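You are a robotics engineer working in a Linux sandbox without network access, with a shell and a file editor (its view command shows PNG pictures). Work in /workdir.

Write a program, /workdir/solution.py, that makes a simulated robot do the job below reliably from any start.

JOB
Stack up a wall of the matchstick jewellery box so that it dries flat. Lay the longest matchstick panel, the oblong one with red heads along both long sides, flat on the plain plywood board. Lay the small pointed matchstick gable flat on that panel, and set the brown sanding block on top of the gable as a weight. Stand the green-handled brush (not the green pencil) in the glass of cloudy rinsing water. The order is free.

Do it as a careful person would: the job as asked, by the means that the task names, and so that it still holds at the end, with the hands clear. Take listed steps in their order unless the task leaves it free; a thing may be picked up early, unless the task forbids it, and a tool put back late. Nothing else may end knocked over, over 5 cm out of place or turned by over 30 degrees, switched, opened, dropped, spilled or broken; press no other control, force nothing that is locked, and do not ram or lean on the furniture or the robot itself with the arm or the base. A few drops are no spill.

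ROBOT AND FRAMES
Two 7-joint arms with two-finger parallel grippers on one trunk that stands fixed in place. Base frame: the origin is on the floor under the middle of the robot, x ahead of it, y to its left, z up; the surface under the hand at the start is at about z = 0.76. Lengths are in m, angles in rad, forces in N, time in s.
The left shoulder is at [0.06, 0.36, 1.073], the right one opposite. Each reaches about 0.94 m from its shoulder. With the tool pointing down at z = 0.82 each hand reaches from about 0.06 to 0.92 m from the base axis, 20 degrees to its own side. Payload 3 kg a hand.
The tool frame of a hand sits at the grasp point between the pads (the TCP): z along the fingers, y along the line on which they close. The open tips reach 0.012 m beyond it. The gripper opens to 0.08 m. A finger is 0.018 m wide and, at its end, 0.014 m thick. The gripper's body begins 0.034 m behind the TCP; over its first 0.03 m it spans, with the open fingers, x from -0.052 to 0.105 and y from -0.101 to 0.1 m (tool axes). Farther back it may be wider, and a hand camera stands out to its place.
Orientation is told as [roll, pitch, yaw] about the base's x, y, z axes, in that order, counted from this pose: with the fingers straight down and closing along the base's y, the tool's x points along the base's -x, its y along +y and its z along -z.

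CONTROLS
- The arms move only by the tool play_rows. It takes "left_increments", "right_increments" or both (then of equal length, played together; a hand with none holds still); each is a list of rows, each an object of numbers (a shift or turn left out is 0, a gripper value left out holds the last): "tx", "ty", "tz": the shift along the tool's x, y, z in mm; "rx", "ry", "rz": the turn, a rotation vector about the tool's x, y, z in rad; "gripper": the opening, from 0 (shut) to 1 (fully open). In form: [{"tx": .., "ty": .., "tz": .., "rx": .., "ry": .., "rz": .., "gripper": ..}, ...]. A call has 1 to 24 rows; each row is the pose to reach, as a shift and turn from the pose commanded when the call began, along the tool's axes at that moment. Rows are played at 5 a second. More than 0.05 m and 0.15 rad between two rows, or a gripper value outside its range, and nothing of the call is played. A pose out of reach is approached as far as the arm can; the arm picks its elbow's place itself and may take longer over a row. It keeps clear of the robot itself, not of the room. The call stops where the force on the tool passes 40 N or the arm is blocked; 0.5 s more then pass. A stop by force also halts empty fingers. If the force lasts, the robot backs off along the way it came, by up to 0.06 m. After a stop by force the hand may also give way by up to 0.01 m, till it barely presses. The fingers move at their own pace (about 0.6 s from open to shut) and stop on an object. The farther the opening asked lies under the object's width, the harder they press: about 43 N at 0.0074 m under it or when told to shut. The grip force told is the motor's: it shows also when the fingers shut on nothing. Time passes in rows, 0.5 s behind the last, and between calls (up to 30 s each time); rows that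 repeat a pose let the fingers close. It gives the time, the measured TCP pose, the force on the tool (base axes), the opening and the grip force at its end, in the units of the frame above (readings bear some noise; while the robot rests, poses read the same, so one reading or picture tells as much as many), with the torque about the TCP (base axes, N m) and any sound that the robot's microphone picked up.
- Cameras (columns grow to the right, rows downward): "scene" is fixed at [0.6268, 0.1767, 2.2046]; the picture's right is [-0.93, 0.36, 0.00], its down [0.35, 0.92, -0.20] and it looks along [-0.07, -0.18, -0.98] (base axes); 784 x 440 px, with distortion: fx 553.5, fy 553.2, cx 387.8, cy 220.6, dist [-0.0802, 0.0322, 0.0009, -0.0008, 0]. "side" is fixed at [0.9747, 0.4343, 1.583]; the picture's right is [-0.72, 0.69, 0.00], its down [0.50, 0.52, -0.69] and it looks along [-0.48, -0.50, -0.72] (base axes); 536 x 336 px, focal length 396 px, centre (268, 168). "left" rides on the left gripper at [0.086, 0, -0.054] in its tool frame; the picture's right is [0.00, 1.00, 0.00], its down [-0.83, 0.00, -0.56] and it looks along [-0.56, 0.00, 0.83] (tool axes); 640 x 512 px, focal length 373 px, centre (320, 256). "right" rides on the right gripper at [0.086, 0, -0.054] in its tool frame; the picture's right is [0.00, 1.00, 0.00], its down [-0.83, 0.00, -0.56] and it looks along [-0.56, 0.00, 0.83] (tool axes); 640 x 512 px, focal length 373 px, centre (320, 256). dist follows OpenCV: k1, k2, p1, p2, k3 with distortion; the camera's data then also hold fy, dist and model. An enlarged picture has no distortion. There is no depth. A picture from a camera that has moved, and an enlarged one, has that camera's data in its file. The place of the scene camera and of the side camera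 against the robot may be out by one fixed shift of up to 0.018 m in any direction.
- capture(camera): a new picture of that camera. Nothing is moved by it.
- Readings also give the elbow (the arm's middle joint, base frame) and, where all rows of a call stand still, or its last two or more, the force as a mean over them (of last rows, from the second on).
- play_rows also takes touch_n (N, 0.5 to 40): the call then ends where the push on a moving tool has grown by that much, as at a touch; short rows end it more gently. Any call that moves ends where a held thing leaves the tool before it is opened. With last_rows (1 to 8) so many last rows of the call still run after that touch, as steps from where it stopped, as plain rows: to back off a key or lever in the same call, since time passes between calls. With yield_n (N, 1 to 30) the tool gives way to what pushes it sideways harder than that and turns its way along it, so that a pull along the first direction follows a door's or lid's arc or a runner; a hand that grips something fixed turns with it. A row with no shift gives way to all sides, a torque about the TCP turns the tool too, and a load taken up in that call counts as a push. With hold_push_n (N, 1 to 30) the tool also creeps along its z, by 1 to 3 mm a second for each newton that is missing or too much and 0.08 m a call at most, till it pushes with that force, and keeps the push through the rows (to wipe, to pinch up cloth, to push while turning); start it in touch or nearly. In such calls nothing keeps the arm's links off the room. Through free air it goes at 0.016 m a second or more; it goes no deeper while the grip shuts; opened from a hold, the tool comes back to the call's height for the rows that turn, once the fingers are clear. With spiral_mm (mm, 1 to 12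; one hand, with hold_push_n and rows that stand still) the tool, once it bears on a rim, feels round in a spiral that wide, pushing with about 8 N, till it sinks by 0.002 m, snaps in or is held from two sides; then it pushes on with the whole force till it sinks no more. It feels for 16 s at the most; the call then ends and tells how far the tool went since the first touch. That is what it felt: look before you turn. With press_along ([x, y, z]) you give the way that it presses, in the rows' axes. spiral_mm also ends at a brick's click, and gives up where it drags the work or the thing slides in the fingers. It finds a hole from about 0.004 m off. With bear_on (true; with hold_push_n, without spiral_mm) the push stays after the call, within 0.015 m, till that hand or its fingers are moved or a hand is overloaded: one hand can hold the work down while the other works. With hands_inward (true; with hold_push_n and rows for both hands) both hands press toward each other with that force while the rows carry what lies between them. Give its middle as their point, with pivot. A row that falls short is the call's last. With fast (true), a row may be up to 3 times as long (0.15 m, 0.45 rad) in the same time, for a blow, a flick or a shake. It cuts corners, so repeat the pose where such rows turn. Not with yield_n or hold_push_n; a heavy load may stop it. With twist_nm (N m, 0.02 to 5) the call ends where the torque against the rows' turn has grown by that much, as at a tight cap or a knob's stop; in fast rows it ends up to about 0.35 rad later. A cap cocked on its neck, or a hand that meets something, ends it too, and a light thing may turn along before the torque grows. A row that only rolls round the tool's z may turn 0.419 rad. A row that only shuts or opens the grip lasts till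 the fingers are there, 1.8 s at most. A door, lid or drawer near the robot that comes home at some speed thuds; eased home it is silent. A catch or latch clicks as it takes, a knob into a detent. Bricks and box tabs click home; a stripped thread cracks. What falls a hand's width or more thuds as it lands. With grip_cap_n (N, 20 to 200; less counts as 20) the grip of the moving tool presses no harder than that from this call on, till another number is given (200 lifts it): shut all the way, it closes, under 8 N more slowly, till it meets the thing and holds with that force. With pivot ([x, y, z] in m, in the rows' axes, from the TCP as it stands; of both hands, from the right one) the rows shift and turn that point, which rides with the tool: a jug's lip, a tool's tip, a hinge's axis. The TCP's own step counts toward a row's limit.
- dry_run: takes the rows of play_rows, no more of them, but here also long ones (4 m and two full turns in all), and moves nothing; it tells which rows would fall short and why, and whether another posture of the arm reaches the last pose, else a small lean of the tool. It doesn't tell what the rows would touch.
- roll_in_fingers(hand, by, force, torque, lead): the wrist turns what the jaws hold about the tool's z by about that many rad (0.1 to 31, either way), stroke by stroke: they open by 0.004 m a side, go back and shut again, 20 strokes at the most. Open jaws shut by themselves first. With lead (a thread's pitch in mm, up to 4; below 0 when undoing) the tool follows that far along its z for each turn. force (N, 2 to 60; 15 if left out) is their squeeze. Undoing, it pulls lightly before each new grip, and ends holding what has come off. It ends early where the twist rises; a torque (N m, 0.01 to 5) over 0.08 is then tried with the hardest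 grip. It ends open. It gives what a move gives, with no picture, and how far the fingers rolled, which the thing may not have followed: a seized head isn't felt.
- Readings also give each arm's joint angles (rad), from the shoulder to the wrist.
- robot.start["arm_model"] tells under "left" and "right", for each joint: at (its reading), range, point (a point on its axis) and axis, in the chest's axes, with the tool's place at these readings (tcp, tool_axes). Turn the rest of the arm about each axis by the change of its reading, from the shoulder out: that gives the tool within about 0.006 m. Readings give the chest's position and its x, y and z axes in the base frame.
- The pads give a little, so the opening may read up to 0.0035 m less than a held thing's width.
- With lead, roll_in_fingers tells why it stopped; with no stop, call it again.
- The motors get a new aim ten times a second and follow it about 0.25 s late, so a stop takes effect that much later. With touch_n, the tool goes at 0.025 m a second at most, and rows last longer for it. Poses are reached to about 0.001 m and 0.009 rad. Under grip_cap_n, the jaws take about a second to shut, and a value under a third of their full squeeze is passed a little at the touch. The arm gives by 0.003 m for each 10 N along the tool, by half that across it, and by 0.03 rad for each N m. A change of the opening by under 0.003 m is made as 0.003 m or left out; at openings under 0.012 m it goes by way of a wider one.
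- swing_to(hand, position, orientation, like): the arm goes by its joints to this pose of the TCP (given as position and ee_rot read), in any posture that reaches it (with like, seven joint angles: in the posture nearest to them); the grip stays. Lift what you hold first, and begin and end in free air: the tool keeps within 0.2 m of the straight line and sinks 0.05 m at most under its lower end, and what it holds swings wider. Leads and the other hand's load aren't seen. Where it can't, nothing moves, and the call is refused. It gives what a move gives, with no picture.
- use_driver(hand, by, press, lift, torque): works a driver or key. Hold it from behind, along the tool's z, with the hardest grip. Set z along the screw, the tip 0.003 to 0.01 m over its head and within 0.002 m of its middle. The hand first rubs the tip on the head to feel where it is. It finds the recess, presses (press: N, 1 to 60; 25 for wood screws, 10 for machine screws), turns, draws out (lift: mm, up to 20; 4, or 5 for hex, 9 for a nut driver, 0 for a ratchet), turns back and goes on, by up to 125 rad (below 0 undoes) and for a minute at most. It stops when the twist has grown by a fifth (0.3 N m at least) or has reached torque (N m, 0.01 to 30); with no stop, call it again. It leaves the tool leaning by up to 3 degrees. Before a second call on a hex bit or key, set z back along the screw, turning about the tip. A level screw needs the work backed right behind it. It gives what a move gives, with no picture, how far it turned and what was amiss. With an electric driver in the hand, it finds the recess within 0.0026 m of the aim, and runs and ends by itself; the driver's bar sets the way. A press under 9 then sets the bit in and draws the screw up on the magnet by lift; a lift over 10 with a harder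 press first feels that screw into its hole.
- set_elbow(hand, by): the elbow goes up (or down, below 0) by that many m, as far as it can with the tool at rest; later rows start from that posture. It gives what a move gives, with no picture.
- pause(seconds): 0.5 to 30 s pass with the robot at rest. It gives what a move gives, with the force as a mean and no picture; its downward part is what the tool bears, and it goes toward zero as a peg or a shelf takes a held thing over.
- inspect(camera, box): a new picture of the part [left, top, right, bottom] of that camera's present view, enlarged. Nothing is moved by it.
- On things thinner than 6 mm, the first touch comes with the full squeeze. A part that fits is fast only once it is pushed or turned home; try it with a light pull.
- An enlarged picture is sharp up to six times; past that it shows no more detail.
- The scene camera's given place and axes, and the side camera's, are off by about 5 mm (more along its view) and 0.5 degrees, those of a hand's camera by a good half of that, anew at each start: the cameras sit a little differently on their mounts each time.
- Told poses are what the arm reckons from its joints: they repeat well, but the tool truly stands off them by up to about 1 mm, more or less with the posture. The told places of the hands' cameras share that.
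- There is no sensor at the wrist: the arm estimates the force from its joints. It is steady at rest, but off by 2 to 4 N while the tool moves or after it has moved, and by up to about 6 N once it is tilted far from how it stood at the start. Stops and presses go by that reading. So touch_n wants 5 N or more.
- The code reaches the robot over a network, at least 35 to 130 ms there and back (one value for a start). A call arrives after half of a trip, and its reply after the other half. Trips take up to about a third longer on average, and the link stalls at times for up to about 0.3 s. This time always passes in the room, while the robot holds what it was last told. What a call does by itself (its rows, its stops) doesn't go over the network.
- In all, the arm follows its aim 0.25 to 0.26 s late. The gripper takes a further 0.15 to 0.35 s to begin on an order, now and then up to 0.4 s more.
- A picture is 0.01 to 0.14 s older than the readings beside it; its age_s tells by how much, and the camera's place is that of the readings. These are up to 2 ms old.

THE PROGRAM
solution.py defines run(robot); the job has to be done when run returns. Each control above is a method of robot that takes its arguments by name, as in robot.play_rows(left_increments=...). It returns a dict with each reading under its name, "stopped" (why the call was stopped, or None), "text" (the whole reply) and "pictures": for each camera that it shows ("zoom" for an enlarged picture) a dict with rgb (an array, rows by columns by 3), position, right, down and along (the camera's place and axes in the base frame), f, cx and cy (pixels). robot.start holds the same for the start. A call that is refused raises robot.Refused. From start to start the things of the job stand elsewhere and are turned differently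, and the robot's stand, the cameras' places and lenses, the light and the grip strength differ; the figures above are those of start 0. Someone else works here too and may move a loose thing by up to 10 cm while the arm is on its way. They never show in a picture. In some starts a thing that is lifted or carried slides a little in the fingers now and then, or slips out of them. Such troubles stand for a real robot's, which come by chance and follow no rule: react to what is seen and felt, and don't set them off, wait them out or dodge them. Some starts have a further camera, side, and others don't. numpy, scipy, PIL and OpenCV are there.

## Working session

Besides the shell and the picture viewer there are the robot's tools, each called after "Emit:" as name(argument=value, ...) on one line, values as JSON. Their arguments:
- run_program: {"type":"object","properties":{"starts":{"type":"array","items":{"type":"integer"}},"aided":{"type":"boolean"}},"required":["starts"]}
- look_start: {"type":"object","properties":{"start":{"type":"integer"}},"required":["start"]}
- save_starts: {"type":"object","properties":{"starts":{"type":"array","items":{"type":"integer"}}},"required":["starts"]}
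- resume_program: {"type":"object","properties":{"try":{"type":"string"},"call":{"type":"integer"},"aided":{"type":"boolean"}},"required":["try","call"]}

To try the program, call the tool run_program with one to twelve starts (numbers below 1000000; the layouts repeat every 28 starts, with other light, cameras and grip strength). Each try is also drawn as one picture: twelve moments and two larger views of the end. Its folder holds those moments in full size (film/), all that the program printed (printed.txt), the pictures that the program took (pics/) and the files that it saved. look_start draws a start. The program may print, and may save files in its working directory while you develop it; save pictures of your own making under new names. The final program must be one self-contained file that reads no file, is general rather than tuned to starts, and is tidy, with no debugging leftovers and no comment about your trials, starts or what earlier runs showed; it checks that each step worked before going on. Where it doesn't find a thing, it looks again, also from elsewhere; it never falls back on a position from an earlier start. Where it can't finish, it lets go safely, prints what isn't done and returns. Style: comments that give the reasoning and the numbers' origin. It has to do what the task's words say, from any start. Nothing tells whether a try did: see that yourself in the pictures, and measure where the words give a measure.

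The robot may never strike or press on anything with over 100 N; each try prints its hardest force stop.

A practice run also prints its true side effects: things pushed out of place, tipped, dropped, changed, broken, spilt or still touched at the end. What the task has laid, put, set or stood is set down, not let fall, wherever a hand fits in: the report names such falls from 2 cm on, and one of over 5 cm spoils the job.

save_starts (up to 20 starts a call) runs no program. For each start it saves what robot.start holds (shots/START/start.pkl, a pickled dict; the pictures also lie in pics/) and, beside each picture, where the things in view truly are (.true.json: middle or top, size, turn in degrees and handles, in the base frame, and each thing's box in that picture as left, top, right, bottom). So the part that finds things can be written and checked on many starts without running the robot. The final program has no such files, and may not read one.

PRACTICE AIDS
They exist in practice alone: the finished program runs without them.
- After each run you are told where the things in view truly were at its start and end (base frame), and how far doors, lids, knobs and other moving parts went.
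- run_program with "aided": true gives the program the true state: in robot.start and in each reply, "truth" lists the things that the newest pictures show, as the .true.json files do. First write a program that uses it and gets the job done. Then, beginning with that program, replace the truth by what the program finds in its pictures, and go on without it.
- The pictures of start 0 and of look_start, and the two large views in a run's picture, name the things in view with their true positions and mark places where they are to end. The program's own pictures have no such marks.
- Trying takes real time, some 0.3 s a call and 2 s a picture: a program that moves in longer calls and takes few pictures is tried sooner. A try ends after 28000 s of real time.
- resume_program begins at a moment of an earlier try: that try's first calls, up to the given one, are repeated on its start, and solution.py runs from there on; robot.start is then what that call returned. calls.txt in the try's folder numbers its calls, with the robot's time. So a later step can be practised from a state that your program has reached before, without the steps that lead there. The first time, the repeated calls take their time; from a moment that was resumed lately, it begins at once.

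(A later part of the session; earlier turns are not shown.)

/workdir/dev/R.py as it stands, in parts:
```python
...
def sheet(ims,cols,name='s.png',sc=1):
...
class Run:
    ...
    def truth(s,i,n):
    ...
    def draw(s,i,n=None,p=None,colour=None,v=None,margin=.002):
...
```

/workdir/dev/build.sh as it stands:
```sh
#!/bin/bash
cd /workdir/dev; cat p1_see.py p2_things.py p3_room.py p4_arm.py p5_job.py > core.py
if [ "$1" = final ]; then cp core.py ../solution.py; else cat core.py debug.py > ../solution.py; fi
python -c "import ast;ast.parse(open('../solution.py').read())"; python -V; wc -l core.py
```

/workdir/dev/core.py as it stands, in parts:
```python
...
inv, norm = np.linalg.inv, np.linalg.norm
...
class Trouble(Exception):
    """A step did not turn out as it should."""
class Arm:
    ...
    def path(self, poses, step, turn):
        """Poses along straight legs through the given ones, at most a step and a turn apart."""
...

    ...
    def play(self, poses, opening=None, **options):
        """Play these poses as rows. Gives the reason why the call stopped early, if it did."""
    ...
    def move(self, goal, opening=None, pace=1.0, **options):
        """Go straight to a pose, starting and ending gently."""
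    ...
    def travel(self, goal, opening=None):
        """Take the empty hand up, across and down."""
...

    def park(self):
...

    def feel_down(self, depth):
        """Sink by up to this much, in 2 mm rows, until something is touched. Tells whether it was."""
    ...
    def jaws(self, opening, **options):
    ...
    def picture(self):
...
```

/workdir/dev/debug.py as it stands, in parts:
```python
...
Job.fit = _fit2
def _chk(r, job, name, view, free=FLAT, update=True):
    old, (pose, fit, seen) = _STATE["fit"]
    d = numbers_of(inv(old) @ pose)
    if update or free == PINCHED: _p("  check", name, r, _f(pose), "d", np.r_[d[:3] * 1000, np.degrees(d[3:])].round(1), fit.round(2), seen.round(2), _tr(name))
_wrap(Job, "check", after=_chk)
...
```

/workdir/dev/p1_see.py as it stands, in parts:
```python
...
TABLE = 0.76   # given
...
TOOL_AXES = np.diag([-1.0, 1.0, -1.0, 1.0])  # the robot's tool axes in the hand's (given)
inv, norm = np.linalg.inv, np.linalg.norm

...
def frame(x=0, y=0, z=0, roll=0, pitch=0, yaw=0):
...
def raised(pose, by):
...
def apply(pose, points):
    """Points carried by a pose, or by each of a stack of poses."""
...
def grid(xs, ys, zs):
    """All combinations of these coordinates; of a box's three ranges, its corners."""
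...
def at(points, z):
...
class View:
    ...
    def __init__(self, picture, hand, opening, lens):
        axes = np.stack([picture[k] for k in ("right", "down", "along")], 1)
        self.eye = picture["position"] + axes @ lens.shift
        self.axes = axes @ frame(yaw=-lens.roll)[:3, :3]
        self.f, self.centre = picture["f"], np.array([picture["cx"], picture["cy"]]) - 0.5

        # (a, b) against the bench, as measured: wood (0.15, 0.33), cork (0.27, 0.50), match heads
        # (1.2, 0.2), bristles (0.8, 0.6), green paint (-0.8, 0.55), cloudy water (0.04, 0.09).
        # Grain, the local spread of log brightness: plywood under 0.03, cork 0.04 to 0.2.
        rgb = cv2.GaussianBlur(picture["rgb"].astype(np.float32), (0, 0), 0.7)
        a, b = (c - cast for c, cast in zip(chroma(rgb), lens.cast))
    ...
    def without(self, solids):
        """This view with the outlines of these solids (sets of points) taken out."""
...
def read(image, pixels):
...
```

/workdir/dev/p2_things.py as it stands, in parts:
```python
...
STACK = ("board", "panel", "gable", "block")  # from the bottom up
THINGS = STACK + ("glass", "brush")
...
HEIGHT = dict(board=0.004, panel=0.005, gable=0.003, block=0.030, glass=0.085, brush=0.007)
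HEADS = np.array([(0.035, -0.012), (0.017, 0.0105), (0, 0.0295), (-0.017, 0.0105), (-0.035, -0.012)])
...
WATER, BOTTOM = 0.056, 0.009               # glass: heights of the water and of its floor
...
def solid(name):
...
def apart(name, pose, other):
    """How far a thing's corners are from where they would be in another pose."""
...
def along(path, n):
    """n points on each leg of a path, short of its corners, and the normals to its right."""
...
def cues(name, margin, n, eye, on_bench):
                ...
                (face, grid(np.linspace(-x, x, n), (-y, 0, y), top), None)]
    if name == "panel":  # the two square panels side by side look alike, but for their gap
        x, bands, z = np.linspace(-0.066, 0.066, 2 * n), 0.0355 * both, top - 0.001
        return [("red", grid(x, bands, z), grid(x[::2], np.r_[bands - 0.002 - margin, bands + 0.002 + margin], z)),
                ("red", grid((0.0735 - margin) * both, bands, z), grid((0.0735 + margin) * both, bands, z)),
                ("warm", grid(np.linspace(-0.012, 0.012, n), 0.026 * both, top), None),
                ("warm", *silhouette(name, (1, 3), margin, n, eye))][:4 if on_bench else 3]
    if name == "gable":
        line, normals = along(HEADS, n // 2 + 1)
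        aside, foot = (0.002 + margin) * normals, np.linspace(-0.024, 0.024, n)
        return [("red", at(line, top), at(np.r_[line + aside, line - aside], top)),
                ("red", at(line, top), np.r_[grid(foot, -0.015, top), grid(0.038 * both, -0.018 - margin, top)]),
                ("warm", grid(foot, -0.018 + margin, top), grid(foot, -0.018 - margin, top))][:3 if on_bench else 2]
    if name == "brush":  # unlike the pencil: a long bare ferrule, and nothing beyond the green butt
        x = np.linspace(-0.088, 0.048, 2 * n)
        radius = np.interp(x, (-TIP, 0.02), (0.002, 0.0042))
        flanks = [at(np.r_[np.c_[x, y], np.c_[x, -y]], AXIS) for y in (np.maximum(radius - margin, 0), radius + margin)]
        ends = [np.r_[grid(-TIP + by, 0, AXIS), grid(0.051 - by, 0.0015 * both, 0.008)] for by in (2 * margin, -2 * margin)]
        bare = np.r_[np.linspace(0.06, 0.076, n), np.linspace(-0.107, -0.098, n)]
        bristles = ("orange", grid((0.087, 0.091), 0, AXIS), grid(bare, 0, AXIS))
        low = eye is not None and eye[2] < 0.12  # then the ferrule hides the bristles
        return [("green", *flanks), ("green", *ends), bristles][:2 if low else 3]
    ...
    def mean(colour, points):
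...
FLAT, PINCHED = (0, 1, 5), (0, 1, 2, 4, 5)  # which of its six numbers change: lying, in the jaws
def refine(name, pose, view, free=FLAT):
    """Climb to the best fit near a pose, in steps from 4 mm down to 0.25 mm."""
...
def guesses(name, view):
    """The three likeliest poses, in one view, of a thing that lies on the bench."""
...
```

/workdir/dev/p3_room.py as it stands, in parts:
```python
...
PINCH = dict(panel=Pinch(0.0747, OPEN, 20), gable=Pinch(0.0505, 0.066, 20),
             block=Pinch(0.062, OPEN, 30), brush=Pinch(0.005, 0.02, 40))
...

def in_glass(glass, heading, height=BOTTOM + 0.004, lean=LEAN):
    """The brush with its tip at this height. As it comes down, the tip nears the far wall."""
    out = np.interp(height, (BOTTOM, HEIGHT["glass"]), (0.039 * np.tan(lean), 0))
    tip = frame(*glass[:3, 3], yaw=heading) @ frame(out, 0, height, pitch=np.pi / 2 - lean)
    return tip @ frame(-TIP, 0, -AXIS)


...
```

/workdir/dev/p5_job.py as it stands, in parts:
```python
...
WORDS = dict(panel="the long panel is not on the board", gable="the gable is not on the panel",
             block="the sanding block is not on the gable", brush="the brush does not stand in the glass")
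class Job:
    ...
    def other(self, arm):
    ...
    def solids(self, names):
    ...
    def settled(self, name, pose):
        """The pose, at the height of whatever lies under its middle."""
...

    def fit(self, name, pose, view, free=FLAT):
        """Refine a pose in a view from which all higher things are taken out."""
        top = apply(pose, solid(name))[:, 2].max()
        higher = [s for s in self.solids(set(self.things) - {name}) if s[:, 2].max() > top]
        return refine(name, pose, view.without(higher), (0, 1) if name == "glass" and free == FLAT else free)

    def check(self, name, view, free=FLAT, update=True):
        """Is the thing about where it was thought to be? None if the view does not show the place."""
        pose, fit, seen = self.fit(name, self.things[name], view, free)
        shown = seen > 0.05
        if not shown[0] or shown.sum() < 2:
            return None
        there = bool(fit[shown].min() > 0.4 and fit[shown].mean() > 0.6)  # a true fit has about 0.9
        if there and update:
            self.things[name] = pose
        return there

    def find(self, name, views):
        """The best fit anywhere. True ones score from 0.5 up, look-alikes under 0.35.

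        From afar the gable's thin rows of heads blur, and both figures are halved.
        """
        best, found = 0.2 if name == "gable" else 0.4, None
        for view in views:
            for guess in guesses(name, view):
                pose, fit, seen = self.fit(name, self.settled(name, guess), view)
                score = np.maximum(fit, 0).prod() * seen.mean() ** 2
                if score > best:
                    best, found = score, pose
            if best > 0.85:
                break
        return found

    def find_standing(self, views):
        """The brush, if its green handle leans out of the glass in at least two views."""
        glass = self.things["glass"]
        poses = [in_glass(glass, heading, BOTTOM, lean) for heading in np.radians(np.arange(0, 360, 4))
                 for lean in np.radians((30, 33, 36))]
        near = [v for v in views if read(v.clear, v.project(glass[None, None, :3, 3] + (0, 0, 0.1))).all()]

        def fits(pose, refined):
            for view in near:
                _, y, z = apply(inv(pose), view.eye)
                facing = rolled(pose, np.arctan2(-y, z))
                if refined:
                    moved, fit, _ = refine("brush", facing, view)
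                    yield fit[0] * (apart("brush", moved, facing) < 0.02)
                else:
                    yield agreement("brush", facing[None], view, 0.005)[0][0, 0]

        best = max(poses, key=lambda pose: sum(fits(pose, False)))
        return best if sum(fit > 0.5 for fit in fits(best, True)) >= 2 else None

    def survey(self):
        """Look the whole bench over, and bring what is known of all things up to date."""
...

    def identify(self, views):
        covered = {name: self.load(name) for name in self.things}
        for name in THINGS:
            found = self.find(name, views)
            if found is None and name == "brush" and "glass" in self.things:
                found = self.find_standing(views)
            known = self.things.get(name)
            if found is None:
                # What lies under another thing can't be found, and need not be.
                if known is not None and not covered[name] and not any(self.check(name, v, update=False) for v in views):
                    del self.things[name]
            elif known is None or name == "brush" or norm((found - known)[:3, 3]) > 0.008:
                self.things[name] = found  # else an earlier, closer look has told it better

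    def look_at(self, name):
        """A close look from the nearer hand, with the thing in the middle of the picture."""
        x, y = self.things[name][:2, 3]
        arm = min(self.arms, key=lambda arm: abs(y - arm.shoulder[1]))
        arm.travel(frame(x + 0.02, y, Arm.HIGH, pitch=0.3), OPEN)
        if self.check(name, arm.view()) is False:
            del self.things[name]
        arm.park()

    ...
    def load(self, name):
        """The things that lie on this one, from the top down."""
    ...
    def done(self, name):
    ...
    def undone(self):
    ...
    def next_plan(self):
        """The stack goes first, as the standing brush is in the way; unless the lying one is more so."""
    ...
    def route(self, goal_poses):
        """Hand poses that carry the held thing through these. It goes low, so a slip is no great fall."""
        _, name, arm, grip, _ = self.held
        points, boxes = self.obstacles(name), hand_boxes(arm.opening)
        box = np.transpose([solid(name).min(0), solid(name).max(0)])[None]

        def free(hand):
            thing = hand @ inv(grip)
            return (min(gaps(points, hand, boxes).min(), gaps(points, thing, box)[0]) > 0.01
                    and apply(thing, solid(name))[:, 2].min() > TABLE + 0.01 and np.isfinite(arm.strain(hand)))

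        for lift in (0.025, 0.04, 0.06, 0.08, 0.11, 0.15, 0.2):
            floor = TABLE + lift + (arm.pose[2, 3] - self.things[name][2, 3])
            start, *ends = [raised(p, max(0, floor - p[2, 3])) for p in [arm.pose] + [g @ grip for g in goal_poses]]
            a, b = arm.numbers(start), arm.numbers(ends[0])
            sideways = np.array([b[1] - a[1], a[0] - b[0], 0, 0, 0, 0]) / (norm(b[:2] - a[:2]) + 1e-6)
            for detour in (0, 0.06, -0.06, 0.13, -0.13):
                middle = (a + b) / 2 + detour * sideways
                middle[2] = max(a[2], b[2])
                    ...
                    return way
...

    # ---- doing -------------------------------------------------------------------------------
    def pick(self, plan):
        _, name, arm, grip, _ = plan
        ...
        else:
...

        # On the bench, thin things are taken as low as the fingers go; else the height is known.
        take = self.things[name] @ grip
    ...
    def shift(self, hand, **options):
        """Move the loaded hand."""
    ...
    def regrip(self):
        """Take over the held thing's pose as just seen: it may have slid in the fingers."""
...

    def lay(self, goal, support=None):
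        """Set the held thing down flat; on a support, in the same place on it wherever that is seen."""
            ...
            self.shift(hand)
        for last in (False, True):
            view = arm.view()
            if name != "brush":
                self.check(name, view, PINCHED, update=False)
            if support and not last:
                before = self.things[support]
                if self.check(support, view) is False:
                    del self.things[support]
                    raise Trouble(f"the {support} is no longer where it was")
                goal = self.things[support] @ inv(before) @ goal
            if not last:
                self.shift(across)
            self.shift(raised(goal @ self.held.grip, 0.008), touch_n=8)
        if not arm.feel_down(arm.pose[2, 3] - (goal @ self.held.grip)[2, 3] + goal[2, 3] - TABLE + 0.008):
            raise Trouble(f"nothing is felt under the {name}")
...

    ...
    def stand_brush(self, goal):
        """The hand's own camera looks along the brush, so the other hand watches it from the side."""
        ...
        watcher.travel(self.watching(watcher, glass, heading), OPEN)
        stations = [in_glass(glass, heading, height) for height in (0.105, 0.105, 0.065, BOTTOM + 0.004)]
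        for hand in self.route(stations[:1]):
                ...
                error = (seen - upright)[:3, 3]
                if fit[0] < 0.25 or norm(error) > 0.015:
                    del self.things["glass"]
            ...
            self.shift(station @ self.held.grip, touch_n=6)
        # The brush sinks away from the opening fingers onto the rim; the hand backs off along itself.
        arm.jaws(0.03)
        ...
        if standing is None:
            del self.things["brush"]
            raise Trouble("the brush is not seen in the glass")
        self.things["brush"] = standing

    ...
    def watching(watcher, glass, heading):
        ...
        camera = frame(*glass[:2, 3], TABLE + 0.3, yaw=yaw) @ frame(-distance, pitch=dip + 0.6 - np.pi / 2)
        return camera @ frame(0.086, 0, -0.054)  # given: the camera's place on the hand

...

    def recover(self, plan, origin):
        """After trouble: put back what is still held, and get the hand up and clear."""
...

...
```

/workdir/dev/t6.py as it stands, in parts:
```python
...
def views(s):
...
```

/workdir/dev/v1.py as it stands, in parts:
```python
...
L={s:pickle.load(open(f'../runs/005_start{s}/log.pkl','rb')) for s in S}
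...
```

```bash
cd /workdir/dev; grep -v "not reached\|find \|route\|HELD" ../runs/009_start1/dbg.txt | awk '$1>340 && $1<400' | cut -c1-200; cat > t14.py <<'EOF'
from R import *
r=Run('009_start1')
idx=[i for i,e in enumerate(r.P) if i>44 and abs(e['pose'][2,3]-.9015)<.005][:1]
i=[k for k in range(48,60) if norm(r.P[k]['pose'][:2,3]-r.P[k]['things']['gable'][:2,3])<.012 and 'block' in r.P[k]['things'] and r.P[k]['things']['block'][2,3]<.761][0]
print(i)
ims=[r.draw(k,'gable',margin=.002) for k in (i,i+1,i+2)]
sheet(ims,3,sc=.8)
EOF
python t14.py
```

```text
 340.1   picture 48 right [0.5574 0.0592 0.7891 | 0.5 -0.4 58.0]
 340.1   check block True [0.5571 0.0579 0.7692 | 0.4 3.0 58.4] d [-3.1  1.2  0.8  0.   3.1 -1.6] [0.61 0.84] [0.49 0.5 ] true [0.558, 0.06, 0.783] yaw 58 tilt 0
 343.6   play right [0.5580 0.0589 0.7805 | 0.0 -0.3 58.0] op 0.0621 32.7 [-0.9, 1.1, 0.3] {'touch_n': 5} stopped in row 8 (ri
 346.0   play right [0.5581 0.0589 0.7804 | 0.0 -0.3 58.0] op 0.0799 0.0 [-0.9, 0.9, 0.3] {} None
 347.9   picture 49 right [0.5583 0.0593 0.8909 | 0.0 0.0 58.0]
 347.9   check block True [0.5583 0.0601 0.7600 | 0.0 0.0 57.9] d [-0.8  1.5  0.   0.   0.  -2.1] [0.99 1.   0.99] [1. 1. 1.] true [0.558, 0.06, 0.775] yaw 58 tilt 0
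 347.9 PLAN gable 1.08 right grip [0.0000 0.0073 0.0125 | 0.0 0.0 0.0] goal [0.5160 -0.1358 0.7690 | 0.0 0.0 38.5]
 356.5   picture 50 right [0.4886 -0.0972 0.9009 | 0.1 -0.1 144.0]
 356.5   check gable True [0.4945 -0.0986 0.7690 | 0.0 0.0 146.9] d [-5.1  5.2  0.   0.   0.   3.1] [0.55 0.69] [1. 1.] true [0.514, -0.133, 0.771] yaw 38 tilt 0
 361.6   picture 51 right [0.4909 -0.1051 0.7986 | -0.1 -0.2 146.8]
 361.6   check gable True [0.4962 -0.1033 0.7690 | 0.0 0.0 144.5] d [-4.   3.   0.   0.   0.  -2.4] [0.6  0.75] [1. 1.] true [0.514, -0.133, 0.771] yaw 38 tilt 0
 363.0   picture 52 right [0.4921 -0.1085 0.7987 | 0.3 0.2 144.6]
 363.0   check gable True [0.4973 -0.1035 0.7690 | 0.0 0.0 146.1] d [-1.  -0.5  0.   0.   0.   1.6] [0.57 0.72] [1. 1.] true [0.514, -0.133, 0.771] yaw 38 tilt 0
 371.2   play right [0.4933 -0.1103 0.7827 | -0.1 0.2 145.9] op 0.0000 6.8 [-1.3, 1.0, 1.1] {'grip_cap_n': 20} None
 371.2 TROUBLE the jaws have not closed on the gable as they should
 373.8   play right [0.4933 -0.1102 0.7827 | -0.1 0.2 145.9] op 0.0656 0.0 [-1.3, 1.0, 1.0] {} None
 385.4 PLAN gable 1.08 left grip [0.0000 0.0073 0.0125 | 0.0 0.0 0.0] goal [0.5104 -0.1351 0.7690 | 0.0 0.0 -51.5]
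 399.8   picture 53 left [0.4927 -0.1093 0.9017 | 0.1 -0.1 146.2]
 399.8   check gable True [0.4952 -0.1075 0.7690 | 0.0 0.0 146.9] d [-0.5  4.5  0.   0.   0.   0.8] [0.59 0.69] [1. 1.] true [0.524, -0.133, 0.771] yaw 45 tilt 0
50
```

View /workdir/dev/s.png

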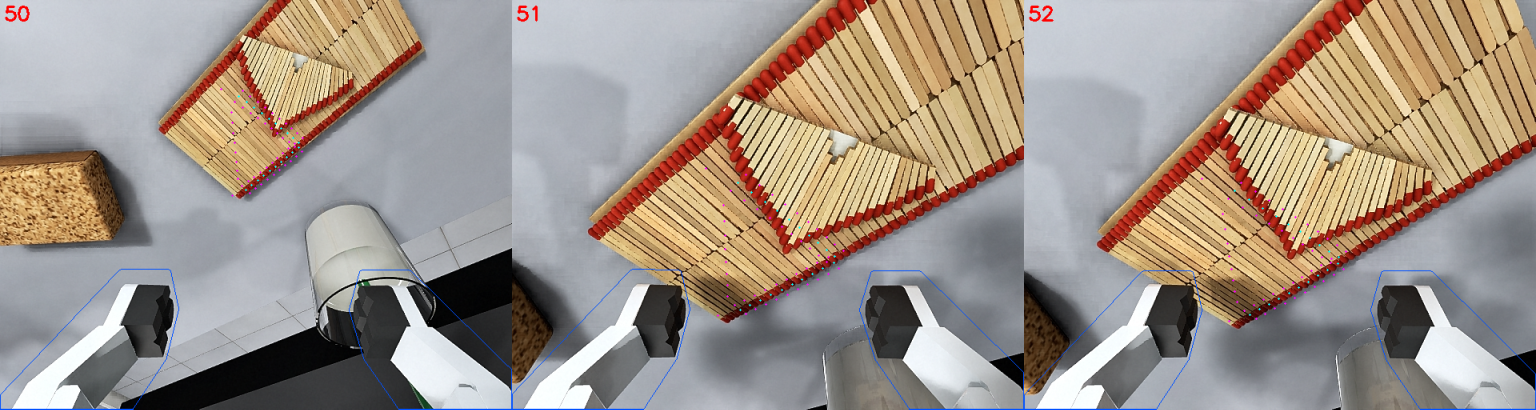

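```bash
cd /workdir/dev; cat > ed.py <<'EOF'
def sub(f,a,b):
    s=open(f).read(); assert s.count(a)==1,(f,a,s.count(a)); open(f,'w').write(s.replace(a,b))
def between(f,a,b,new):
    s=open(f).read(); assert s.count(a)==1,(f,a,s.count(a)); i=s.index(a); j=s.index(b,i) if b else len(s); open(f,'w').write(s[:i]+new+s[j:])
EOF
python - <<'EOF'
from ed import *
sub('p1_see.py','''inv, norm =''','''CAMERA = np.array([-0.086, 0, 0.054])        # a camera's place on its hand (given)
inv, norm =''')
sub('p1_see.py','self.eye = picture["position"] + axes @ lens.shift','self.eye = apply(hand, CAMERA) + axes @ lens.shift')
between('p2_things.py','''        line, normals = along(HEADS''','''    if name == "brush":''','''        line, normals = along(HEADS, n // 2 + 1)
        aside, foot = (0.002 + margin) * normals, np.linspace(-0.024, 0.024, n)
        slopes = [("red", at(line[k], top), at(np.r_[(line + aside)[k], (line - aside)[k], [(x, -0.018 - margin)]], top))
                  for k, x in ((line[:, 0] > 0, 0.038), (line[:, 0] < 0, -0.038))]
        return slopes + [("warm", grid(foot, -0.018 + margin, top), grid(foot, -0.018 - margin, top))] * int(on_bench)
''')
between('p5_job.py','''    def fit(self''','''    def find_standing''','''    def fit(self, name, pose, view, free=FLAT):
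        """Refine a pose in a view from which all higher things are taken out."""
        top = apply(pose, solid(name))[:, 2].max()
        hidden = [s for s in self.solids(set(self.things) - {name}) if s[:, 2].max() > top]
        if name == "gable" and "panel" in self.things:  # the panel's heads would pass for a slope
            hidden += [apply(self.things["panel"], grid((-0.074, 0.074), (0.034 * y, 0.037 * y), 0.004)) for y in (-1, 1)]
        return refine(name, pose, view.without(hidden), (0, 1) if name == "glass" and free == FLAT else free)

    def check(self, name, view, free=FLAT, slack=0.0):
        """Is the thing about where it was thought to be? None if the view does not show the place.

        Its pose is brought up to date, unless the change is within the view's own error, `slack`.
        """
        pose, fit, seen = self.fit(name, self.things[name], view, free)
        shown = seen > 0.05
        if not shown[0] or shown.sum() < 2:
            return None
        there = bool(fit[shown].min() > 0.4 and fit[shown].mean() > 0.6)  # a true fit has about 0.9
        if there and apart(name, pose, self.things[name]) > slack:
            self.things[name] = pose
        return there

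    def find(self, name, views):
        """The best fit anywhere. True ones score from 0.5 up, look-alikes under 0.35.

        From afar the gable's heads and the glass's rim blur, and both figures are halved.
        """
        best, found = 0.2 if name in ("gable", "glass") else 0.4, None
        for view in views:
            for guess in guesses(name, view):
                pose, fit, seen = self.fit(name, self.settled(name, guess), view)
                score = np.maximum(fit, 0).prod() * seen.mean() ** 2
                if score > best:
                    best, found = score, pose
            if best > 0.85:
                break
        return found

''')
between('p5_job.py','''    def identify(self''','''    def look_at''','''    def identify(self, views):
        """What is seen where it was is kept, with all that it hides. The rest is searched for."""
        self.things.pop("brush", None)  # it may stand or lie
        for name in [name for name in reversed(THINGS) if name in self.things]:
            nearest = sorted(views, key=lambda view: norm(view.eye - self.things[name][:3, 3]))
            if not self.load(name) and not any(self.check(name, view, slack=0.012) for view in nearest):
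                del self.things[name]
        for name in [name for name in THINGS if name not in self.things]:
            found = self.find_standing(views) if name == "brush" and "glass" in self.things else None
            found = self.find(name, views) if found is None else found
            if found is not None:
                self.things[name] = found

''')
between('p5_job.py','''        box = np.transpose([solid''','''        def free(hand)''','''        box = np.transpose([solid(name).min(0), solid(name).max(0)])[None]
        box[0, 2, 0] -= 0.15 * box[0, 0, 1]  # its ends may droop

''')
sub('p5_job.py','for lift in (0.025, 0.04,','for lift in (0.03, 0.045,')
between('p5_job.py','''    def pick(self''','''        # On the bench, thin things''','''    def approach(self, plan):
        """Bring the open jaws just over the thing. Tells whether the plan still holds."""
        _, name, arm, grip, _ = plan
        self.other(arm).park()
        arm.travel(raised(self.things[name] @ grip, 0.12), PINCH[name].opening)
        # Go on only when a low look confirms the one before it: someone may be moving the thing.
        for look in range(4):
            before, view = self.things[name], arm.view()
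            if not self.check(name, view):
                found = self.find(name, [view])
                if found is None:
                    raise Trouble(f"the {name} is no longer where it was")
                self.things[name] = found
            if apart(name, before, self.things[name]) > 0.015:
                return False
            arm.move(raised(self.things[name] @ grip, HEIGHT[name] + 0.014), touch_n=8)
            if look and norm(((self.things[name] - before) @ grip)[:3, 3]) < 0.003:
                return True
        raise Trouble(f"the {name} does not lie still")

    def pick(self, plan):
        _, name, arm, grip, _ = plan
        pinch = PINCH[name]
''')
between('p5_job.py','''        for last in (False, True):''','''        if not arm.feel_down(arm.pose[2, 3] - (goal @''','''        view = arm.view()
        self.follow_panel(view)
        if support:
            before = self.things[support]
            if self.check(support, view, slack=0.006) is False:
                del self.things[support]
                raise Trouble(f"the {support} is no longer where it was")
            goal = self.things[support] @ inv(before) @ goal
        self.shift(across)
        self.shift(raised(goal @ self.held.grip, 0.008), touch_n=8)
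''')
sub('p5_job.py','''    def lay(self, goal''','''    def follow_panel(self, view):
        """The long panel has little room on the board, so a slide in the fingers is made up for."""
        if self.held.name == "panel" and self.check("panel", view, PINCHED, slack=0.003):
            self.regrip()

    def lay(self, goal''')
sub('p5_job.py','''        if self.check(name, arm.view()) is False:
            del self.things[name]
            raise Trouble(f"the {name} has not stayed''','''        if self.check(name, arm.view()) is False:
            raise Trouble(f"the {name} has not stayed''')
sub('p5_job.py','(0.105, 0.105, 0.065, BOTTOM + 0.004)]','(0.105, 0.105, 0.065, 0.03)]')
sub('p5_job.py','if fit[0] < 0.25 or norm(error) > 0.015:','if fit[0] < 0.5 or norm(error) > 0.009:')
sub('p5_job.py','''        # The brush sinks away from''','''        # The bristles are too soft to be felt, so they stop just short of the floor.
        arm.play(arm.path([arm.pose, goal @ self.held.grip], 0.003, 0.1), touch_n=5)
        # The brush sinks away from''')
sub('p5_job.py','''            del self.things["brush"]
            raise Trouble("the brush is not seen in the glass")''','''            raise Trouble("the brush is not seen in the glass")''')
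sub('p5_job.py','''return camera @ frame(0.086, 0, -0.054)  # given: the camera's place on the hand''','''return camera @ frame(*-CAMERA)''')
sub('p3_room.py','height=BOTTOM + 0.004,','height=BOTTOM + 0.005,')
between('p5_job.py','''    def recover(self''',None,'''    def carry_out(self, plan):
        if not self.approach(plan):
            print(f"The {plan.name} has been moved.")
            return
        origin = self.things[plan.name]
        self.pick(plan)
        try:
            if plan.goal[2, 3] < TABLE + 0.002:
                self.lay(plan.goal)
            elif plan.name == "brush":
                self.stand_brush(plan.goal)
            else:
                self.lay(plan.goal, STACK[STACK.index(plan.name) - 1])
        except Trouble:
            if self.held and plan.arm.opening >= PINCH[plan.name].width - 0.004:
                self.lay(origin)
            raise

    def release(self, plan):
        """After trouble: set down what may still be held, open the jaws and get the hand clear."""
        _, name, arm, _, _ = plan
        if self.held and arm.opening >= PINCH[name].width - 0.004:
            arm.feel_down(arm.pose[2, 3] - TABLE)
        self.held = None
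        self.things.pop(name, None)  # wherever it is now, it has to be found afresh
        arm.jaws(PINCH[name].opening)
        arm.park()

    def work(self):
        surveyed = False  # whether nothing has been touched since the last survey
        for _ in range(24):  # four moves and two surveys, and thrice as many to put things right
            plan = self.next_plan() if surveyed or len(self.things) == len(THINGS) else None
            if plan is None:
                if surveyed:
                    return
                self.survey()
                surveyed = True
                continue
            surveyed = False
            try:
                self.carry_out(plan)
            except Trouble as trouble:
                print(f"Trying again: {trouble}.")
                self.failed.append(plan)
                self.release(plan)


def run(robot):
    job = Job(robot)
    try:
        job.work()
        for arm in job.arms:
            arm.park()
    except Trouble as trouble:
        print(f"Giving up: {trouble}.")
    print("Not done: " + "; ".join(WORDS[name] for name in job.undone()) + "." if job.undone() else "All done.")
''')
sub('debug.py','def _chk(r, job, name, view, free=FLAT, update=True):','def _chk(r, job, name, view, free=FLAT, slack=0):')
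sub('debug.py','if update or free == PINCHED: _p','if r or slack != 0.012: _p')
EOF
./build.sh; cat > t15.py <<'EOF'
from R import *
import t6
name=sys.argv[1]
def go(tag,V,tm):
    T=[];F=[]
    for i,v in enumerate(V):
        for c in guesses(name,v):
            p,fit,seen=refine(name,c,v,(0,1) if name=='glass' else FLAT); q=np.maximum(fit,0).prod()*seen.mean()**2; e=(p-tm)[:2,3]*1e3
            (T if norm(e)<12 else F).append((round(q,2),i,fit.round(2),(e if norm(e)<12 else p[:2,3]).round(2)))
    T.sort(key=lambda f:-f[0])
    print(tag,[t[0] for t in T[:3]],T[0][2:] if T else '','F',*sorted(F,key=lambda f:-f[0])[:1])
for s in ['006_start0']+[f'009_start{s}' for s in range(1,7)]:
    r=Run(s); go(s,[r.view(i) for i in range(8)],r.truth(7,name))
for s in (7,8,9,11,13,19,21,26):
    go(s,t6.views(s)[:6],t6.truth({**t6.L[s][-1]['truth'],**t6.L[s][5]['truth']},name))
EOF
python t15.py gable
```

```text
Python 3.13.15
1086 core.py
006_start0 [0.36, 0.31, 0.3] (array([0.48, 0.83, 0.92]), array([-0.56, -0.57])) F (0.02, 1, array([0.1 , 0.26, 0.69]), array([ 0.82, -0.58]))
009_start1 [0.9, 0.87, 0.78] (array([0.99, 0.95, 0.96]), array([-0.08,  2.16])) F (0.05, 0, array([0.71, 0.12, 0.53]), array([ 0.8 , -0.69]))
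009_start2 [0.82, 0.66, 0.63] (array([0.94, 0.96, 0.91]), array([-0.49, -1.53])) F (0.01, 1, array([0.09, 0.19, 0.67]), array([ 0.82, -0.62]))
009_start3 [0.89, 0.86, 0.85] (array([0.94, 0.98, 0.96]), array([-1.42, -0.4 ])) F (0.01, 0, array([0.58, 0.01, 0.9 ]), array([ 0.8 , -0.63]))
009_start4 [0.51, 0.47, 0.38] (array([0.97, 0.56, 0.94]), array([0.87, 0.23])) F (0.02, 1, array([0.25, 0.11, 0.75]), array([ 0.83, -0.56]))
009_start5 [0.73, 0.69, 0.67] (array([0.96, 0.95, 0.8 ]), array([-1.01, -1.07])) F (0.01, 0, array([0.13, 0.21, 0.64]), array([ 0.84, -0.57]))
009_start6 [0.79, 0.79, 0.79] (array([0.92, 0.94, 0.91]), array([1.26, 1.14])) F (0.01, 1, array([0.18, 0.09, 0.82]), array([ 0.88, -0.57]))
7 [0.79, 0.75, 0.69] (array([0.93, 0.93, 0.92]), array([-1.66,  2.61])) F (0.01, 0, array([0.09, 0.17, 0.78]), array([ 0.78, -0.63]))
8 [0.63, 0.59, 0.51] (array([0.88, 0.94, 0.76]), array([ 0.71, -1.78])) F (0.01, 0, array([0.07, 0.19, 0.73]), array([ 0.84, -0.58]))
9 [0.67, 0.59] (array([0.89, 0.84, 0.89]), array([-1.57,  2.06])) F (0.02, 0, array([0.1 , 0.19, 0.84]), array([ 0.84, -0.58]))
11 [0.61, 0.36] (array([0.98, 0.78, 0.79]), array([-0.06, -2.15])) F (0.01, 0, array([0.34, 0.1 , 0.79]), array([ 0.86, -0.59]))
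13 [0.78, 0.77, 0.52] (array([0.96, 0.86, 0.95]), array([2.14, 0.62])) F (0.02, 0, array([0.09, 0.34, 0.93]), array([ 0.86, -0.63]))
19 [0.44, 0.41] (array([0.96, 0.92, 0.77]), array([-1.36,  4.61])) F (0.02, 0, array([0.27, 0.09, 0.75]), array([ 0.84, -0.52]))
21 [0.76, 0.75] (array([0.97, 0.95, 0.82]), array([0.89, 4.08])) F (0.01, 0, array([0.06, 0.31, 0.83]), array([ 0.87, -0.57]))
26 [0.8, 0.72, 0.29] (array([0.97, 0.93, 0.89]), array([ 0.15, -0.35])) F (0.01, 0, array([0.05, 0.15, 0.88]), array([ 0.78, -0.53]))
```

```bash
cd /workdir/dev; python - <<'EOF'
from ed import *
between('p5_job.py','''    def identify(self''','''    def look_at''','''    def identify(self, views):
        """From the top down: what is seen in its place is kept, with all it hides. The rest is searched for."""
        self.things.pop("brush", None)
        for name in ("glass", "brush") + STACK[::-1]:
            if name in self.things:
                nearest = sorted(views, key=lambda view: norm(view.eye - self.things[name][:3, 3]))
                if self.load(name) or any(self.check(name, view, slack=0.012) for view in nearest):
                    continue
                del self.things[name]
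            found = self.find_standing(views) if name == "brush" and "glass" in self.things else None
            found = self.find(name, views) if found is None else found
            if found is not None:
                self.things[name] = found
        for name in filter(self.things.__contains__, STACK):
            self.things[name] = self.settled(name, self.things[name])

''')
sub('p5_job.py','best, found = 0.2 if','best, found = 0.15 if')
sub('p5_job.py','''From afar the gable's heads and the glass's rim blur, and both figures are halved.''','''The gable's heads and the glass's rim blur from afar: for them it is 0.3 and 0.1.''')
EOF
./build.sh; cat > sm.sh <<'EOF'
#!/bin/bash
# short summary of a try's log
for d in "$@"; do echo "== $d"; grep "PLAN\|TROUBLE\|SURVEY\|END\| False \| None " /workdir/runs/$d/dbg.txt | grep -v "play\|find_standing None" | sed 's/ | -\?0.0 -\?0.0 / | /g; s/0\.\([0-9][0-9][0-9]\)[0-9]/.\1/g' | cut -c1-150; done
EOF
chmod +x sm.sh
```

```text
Python 3.13.15
1089 core.py
```

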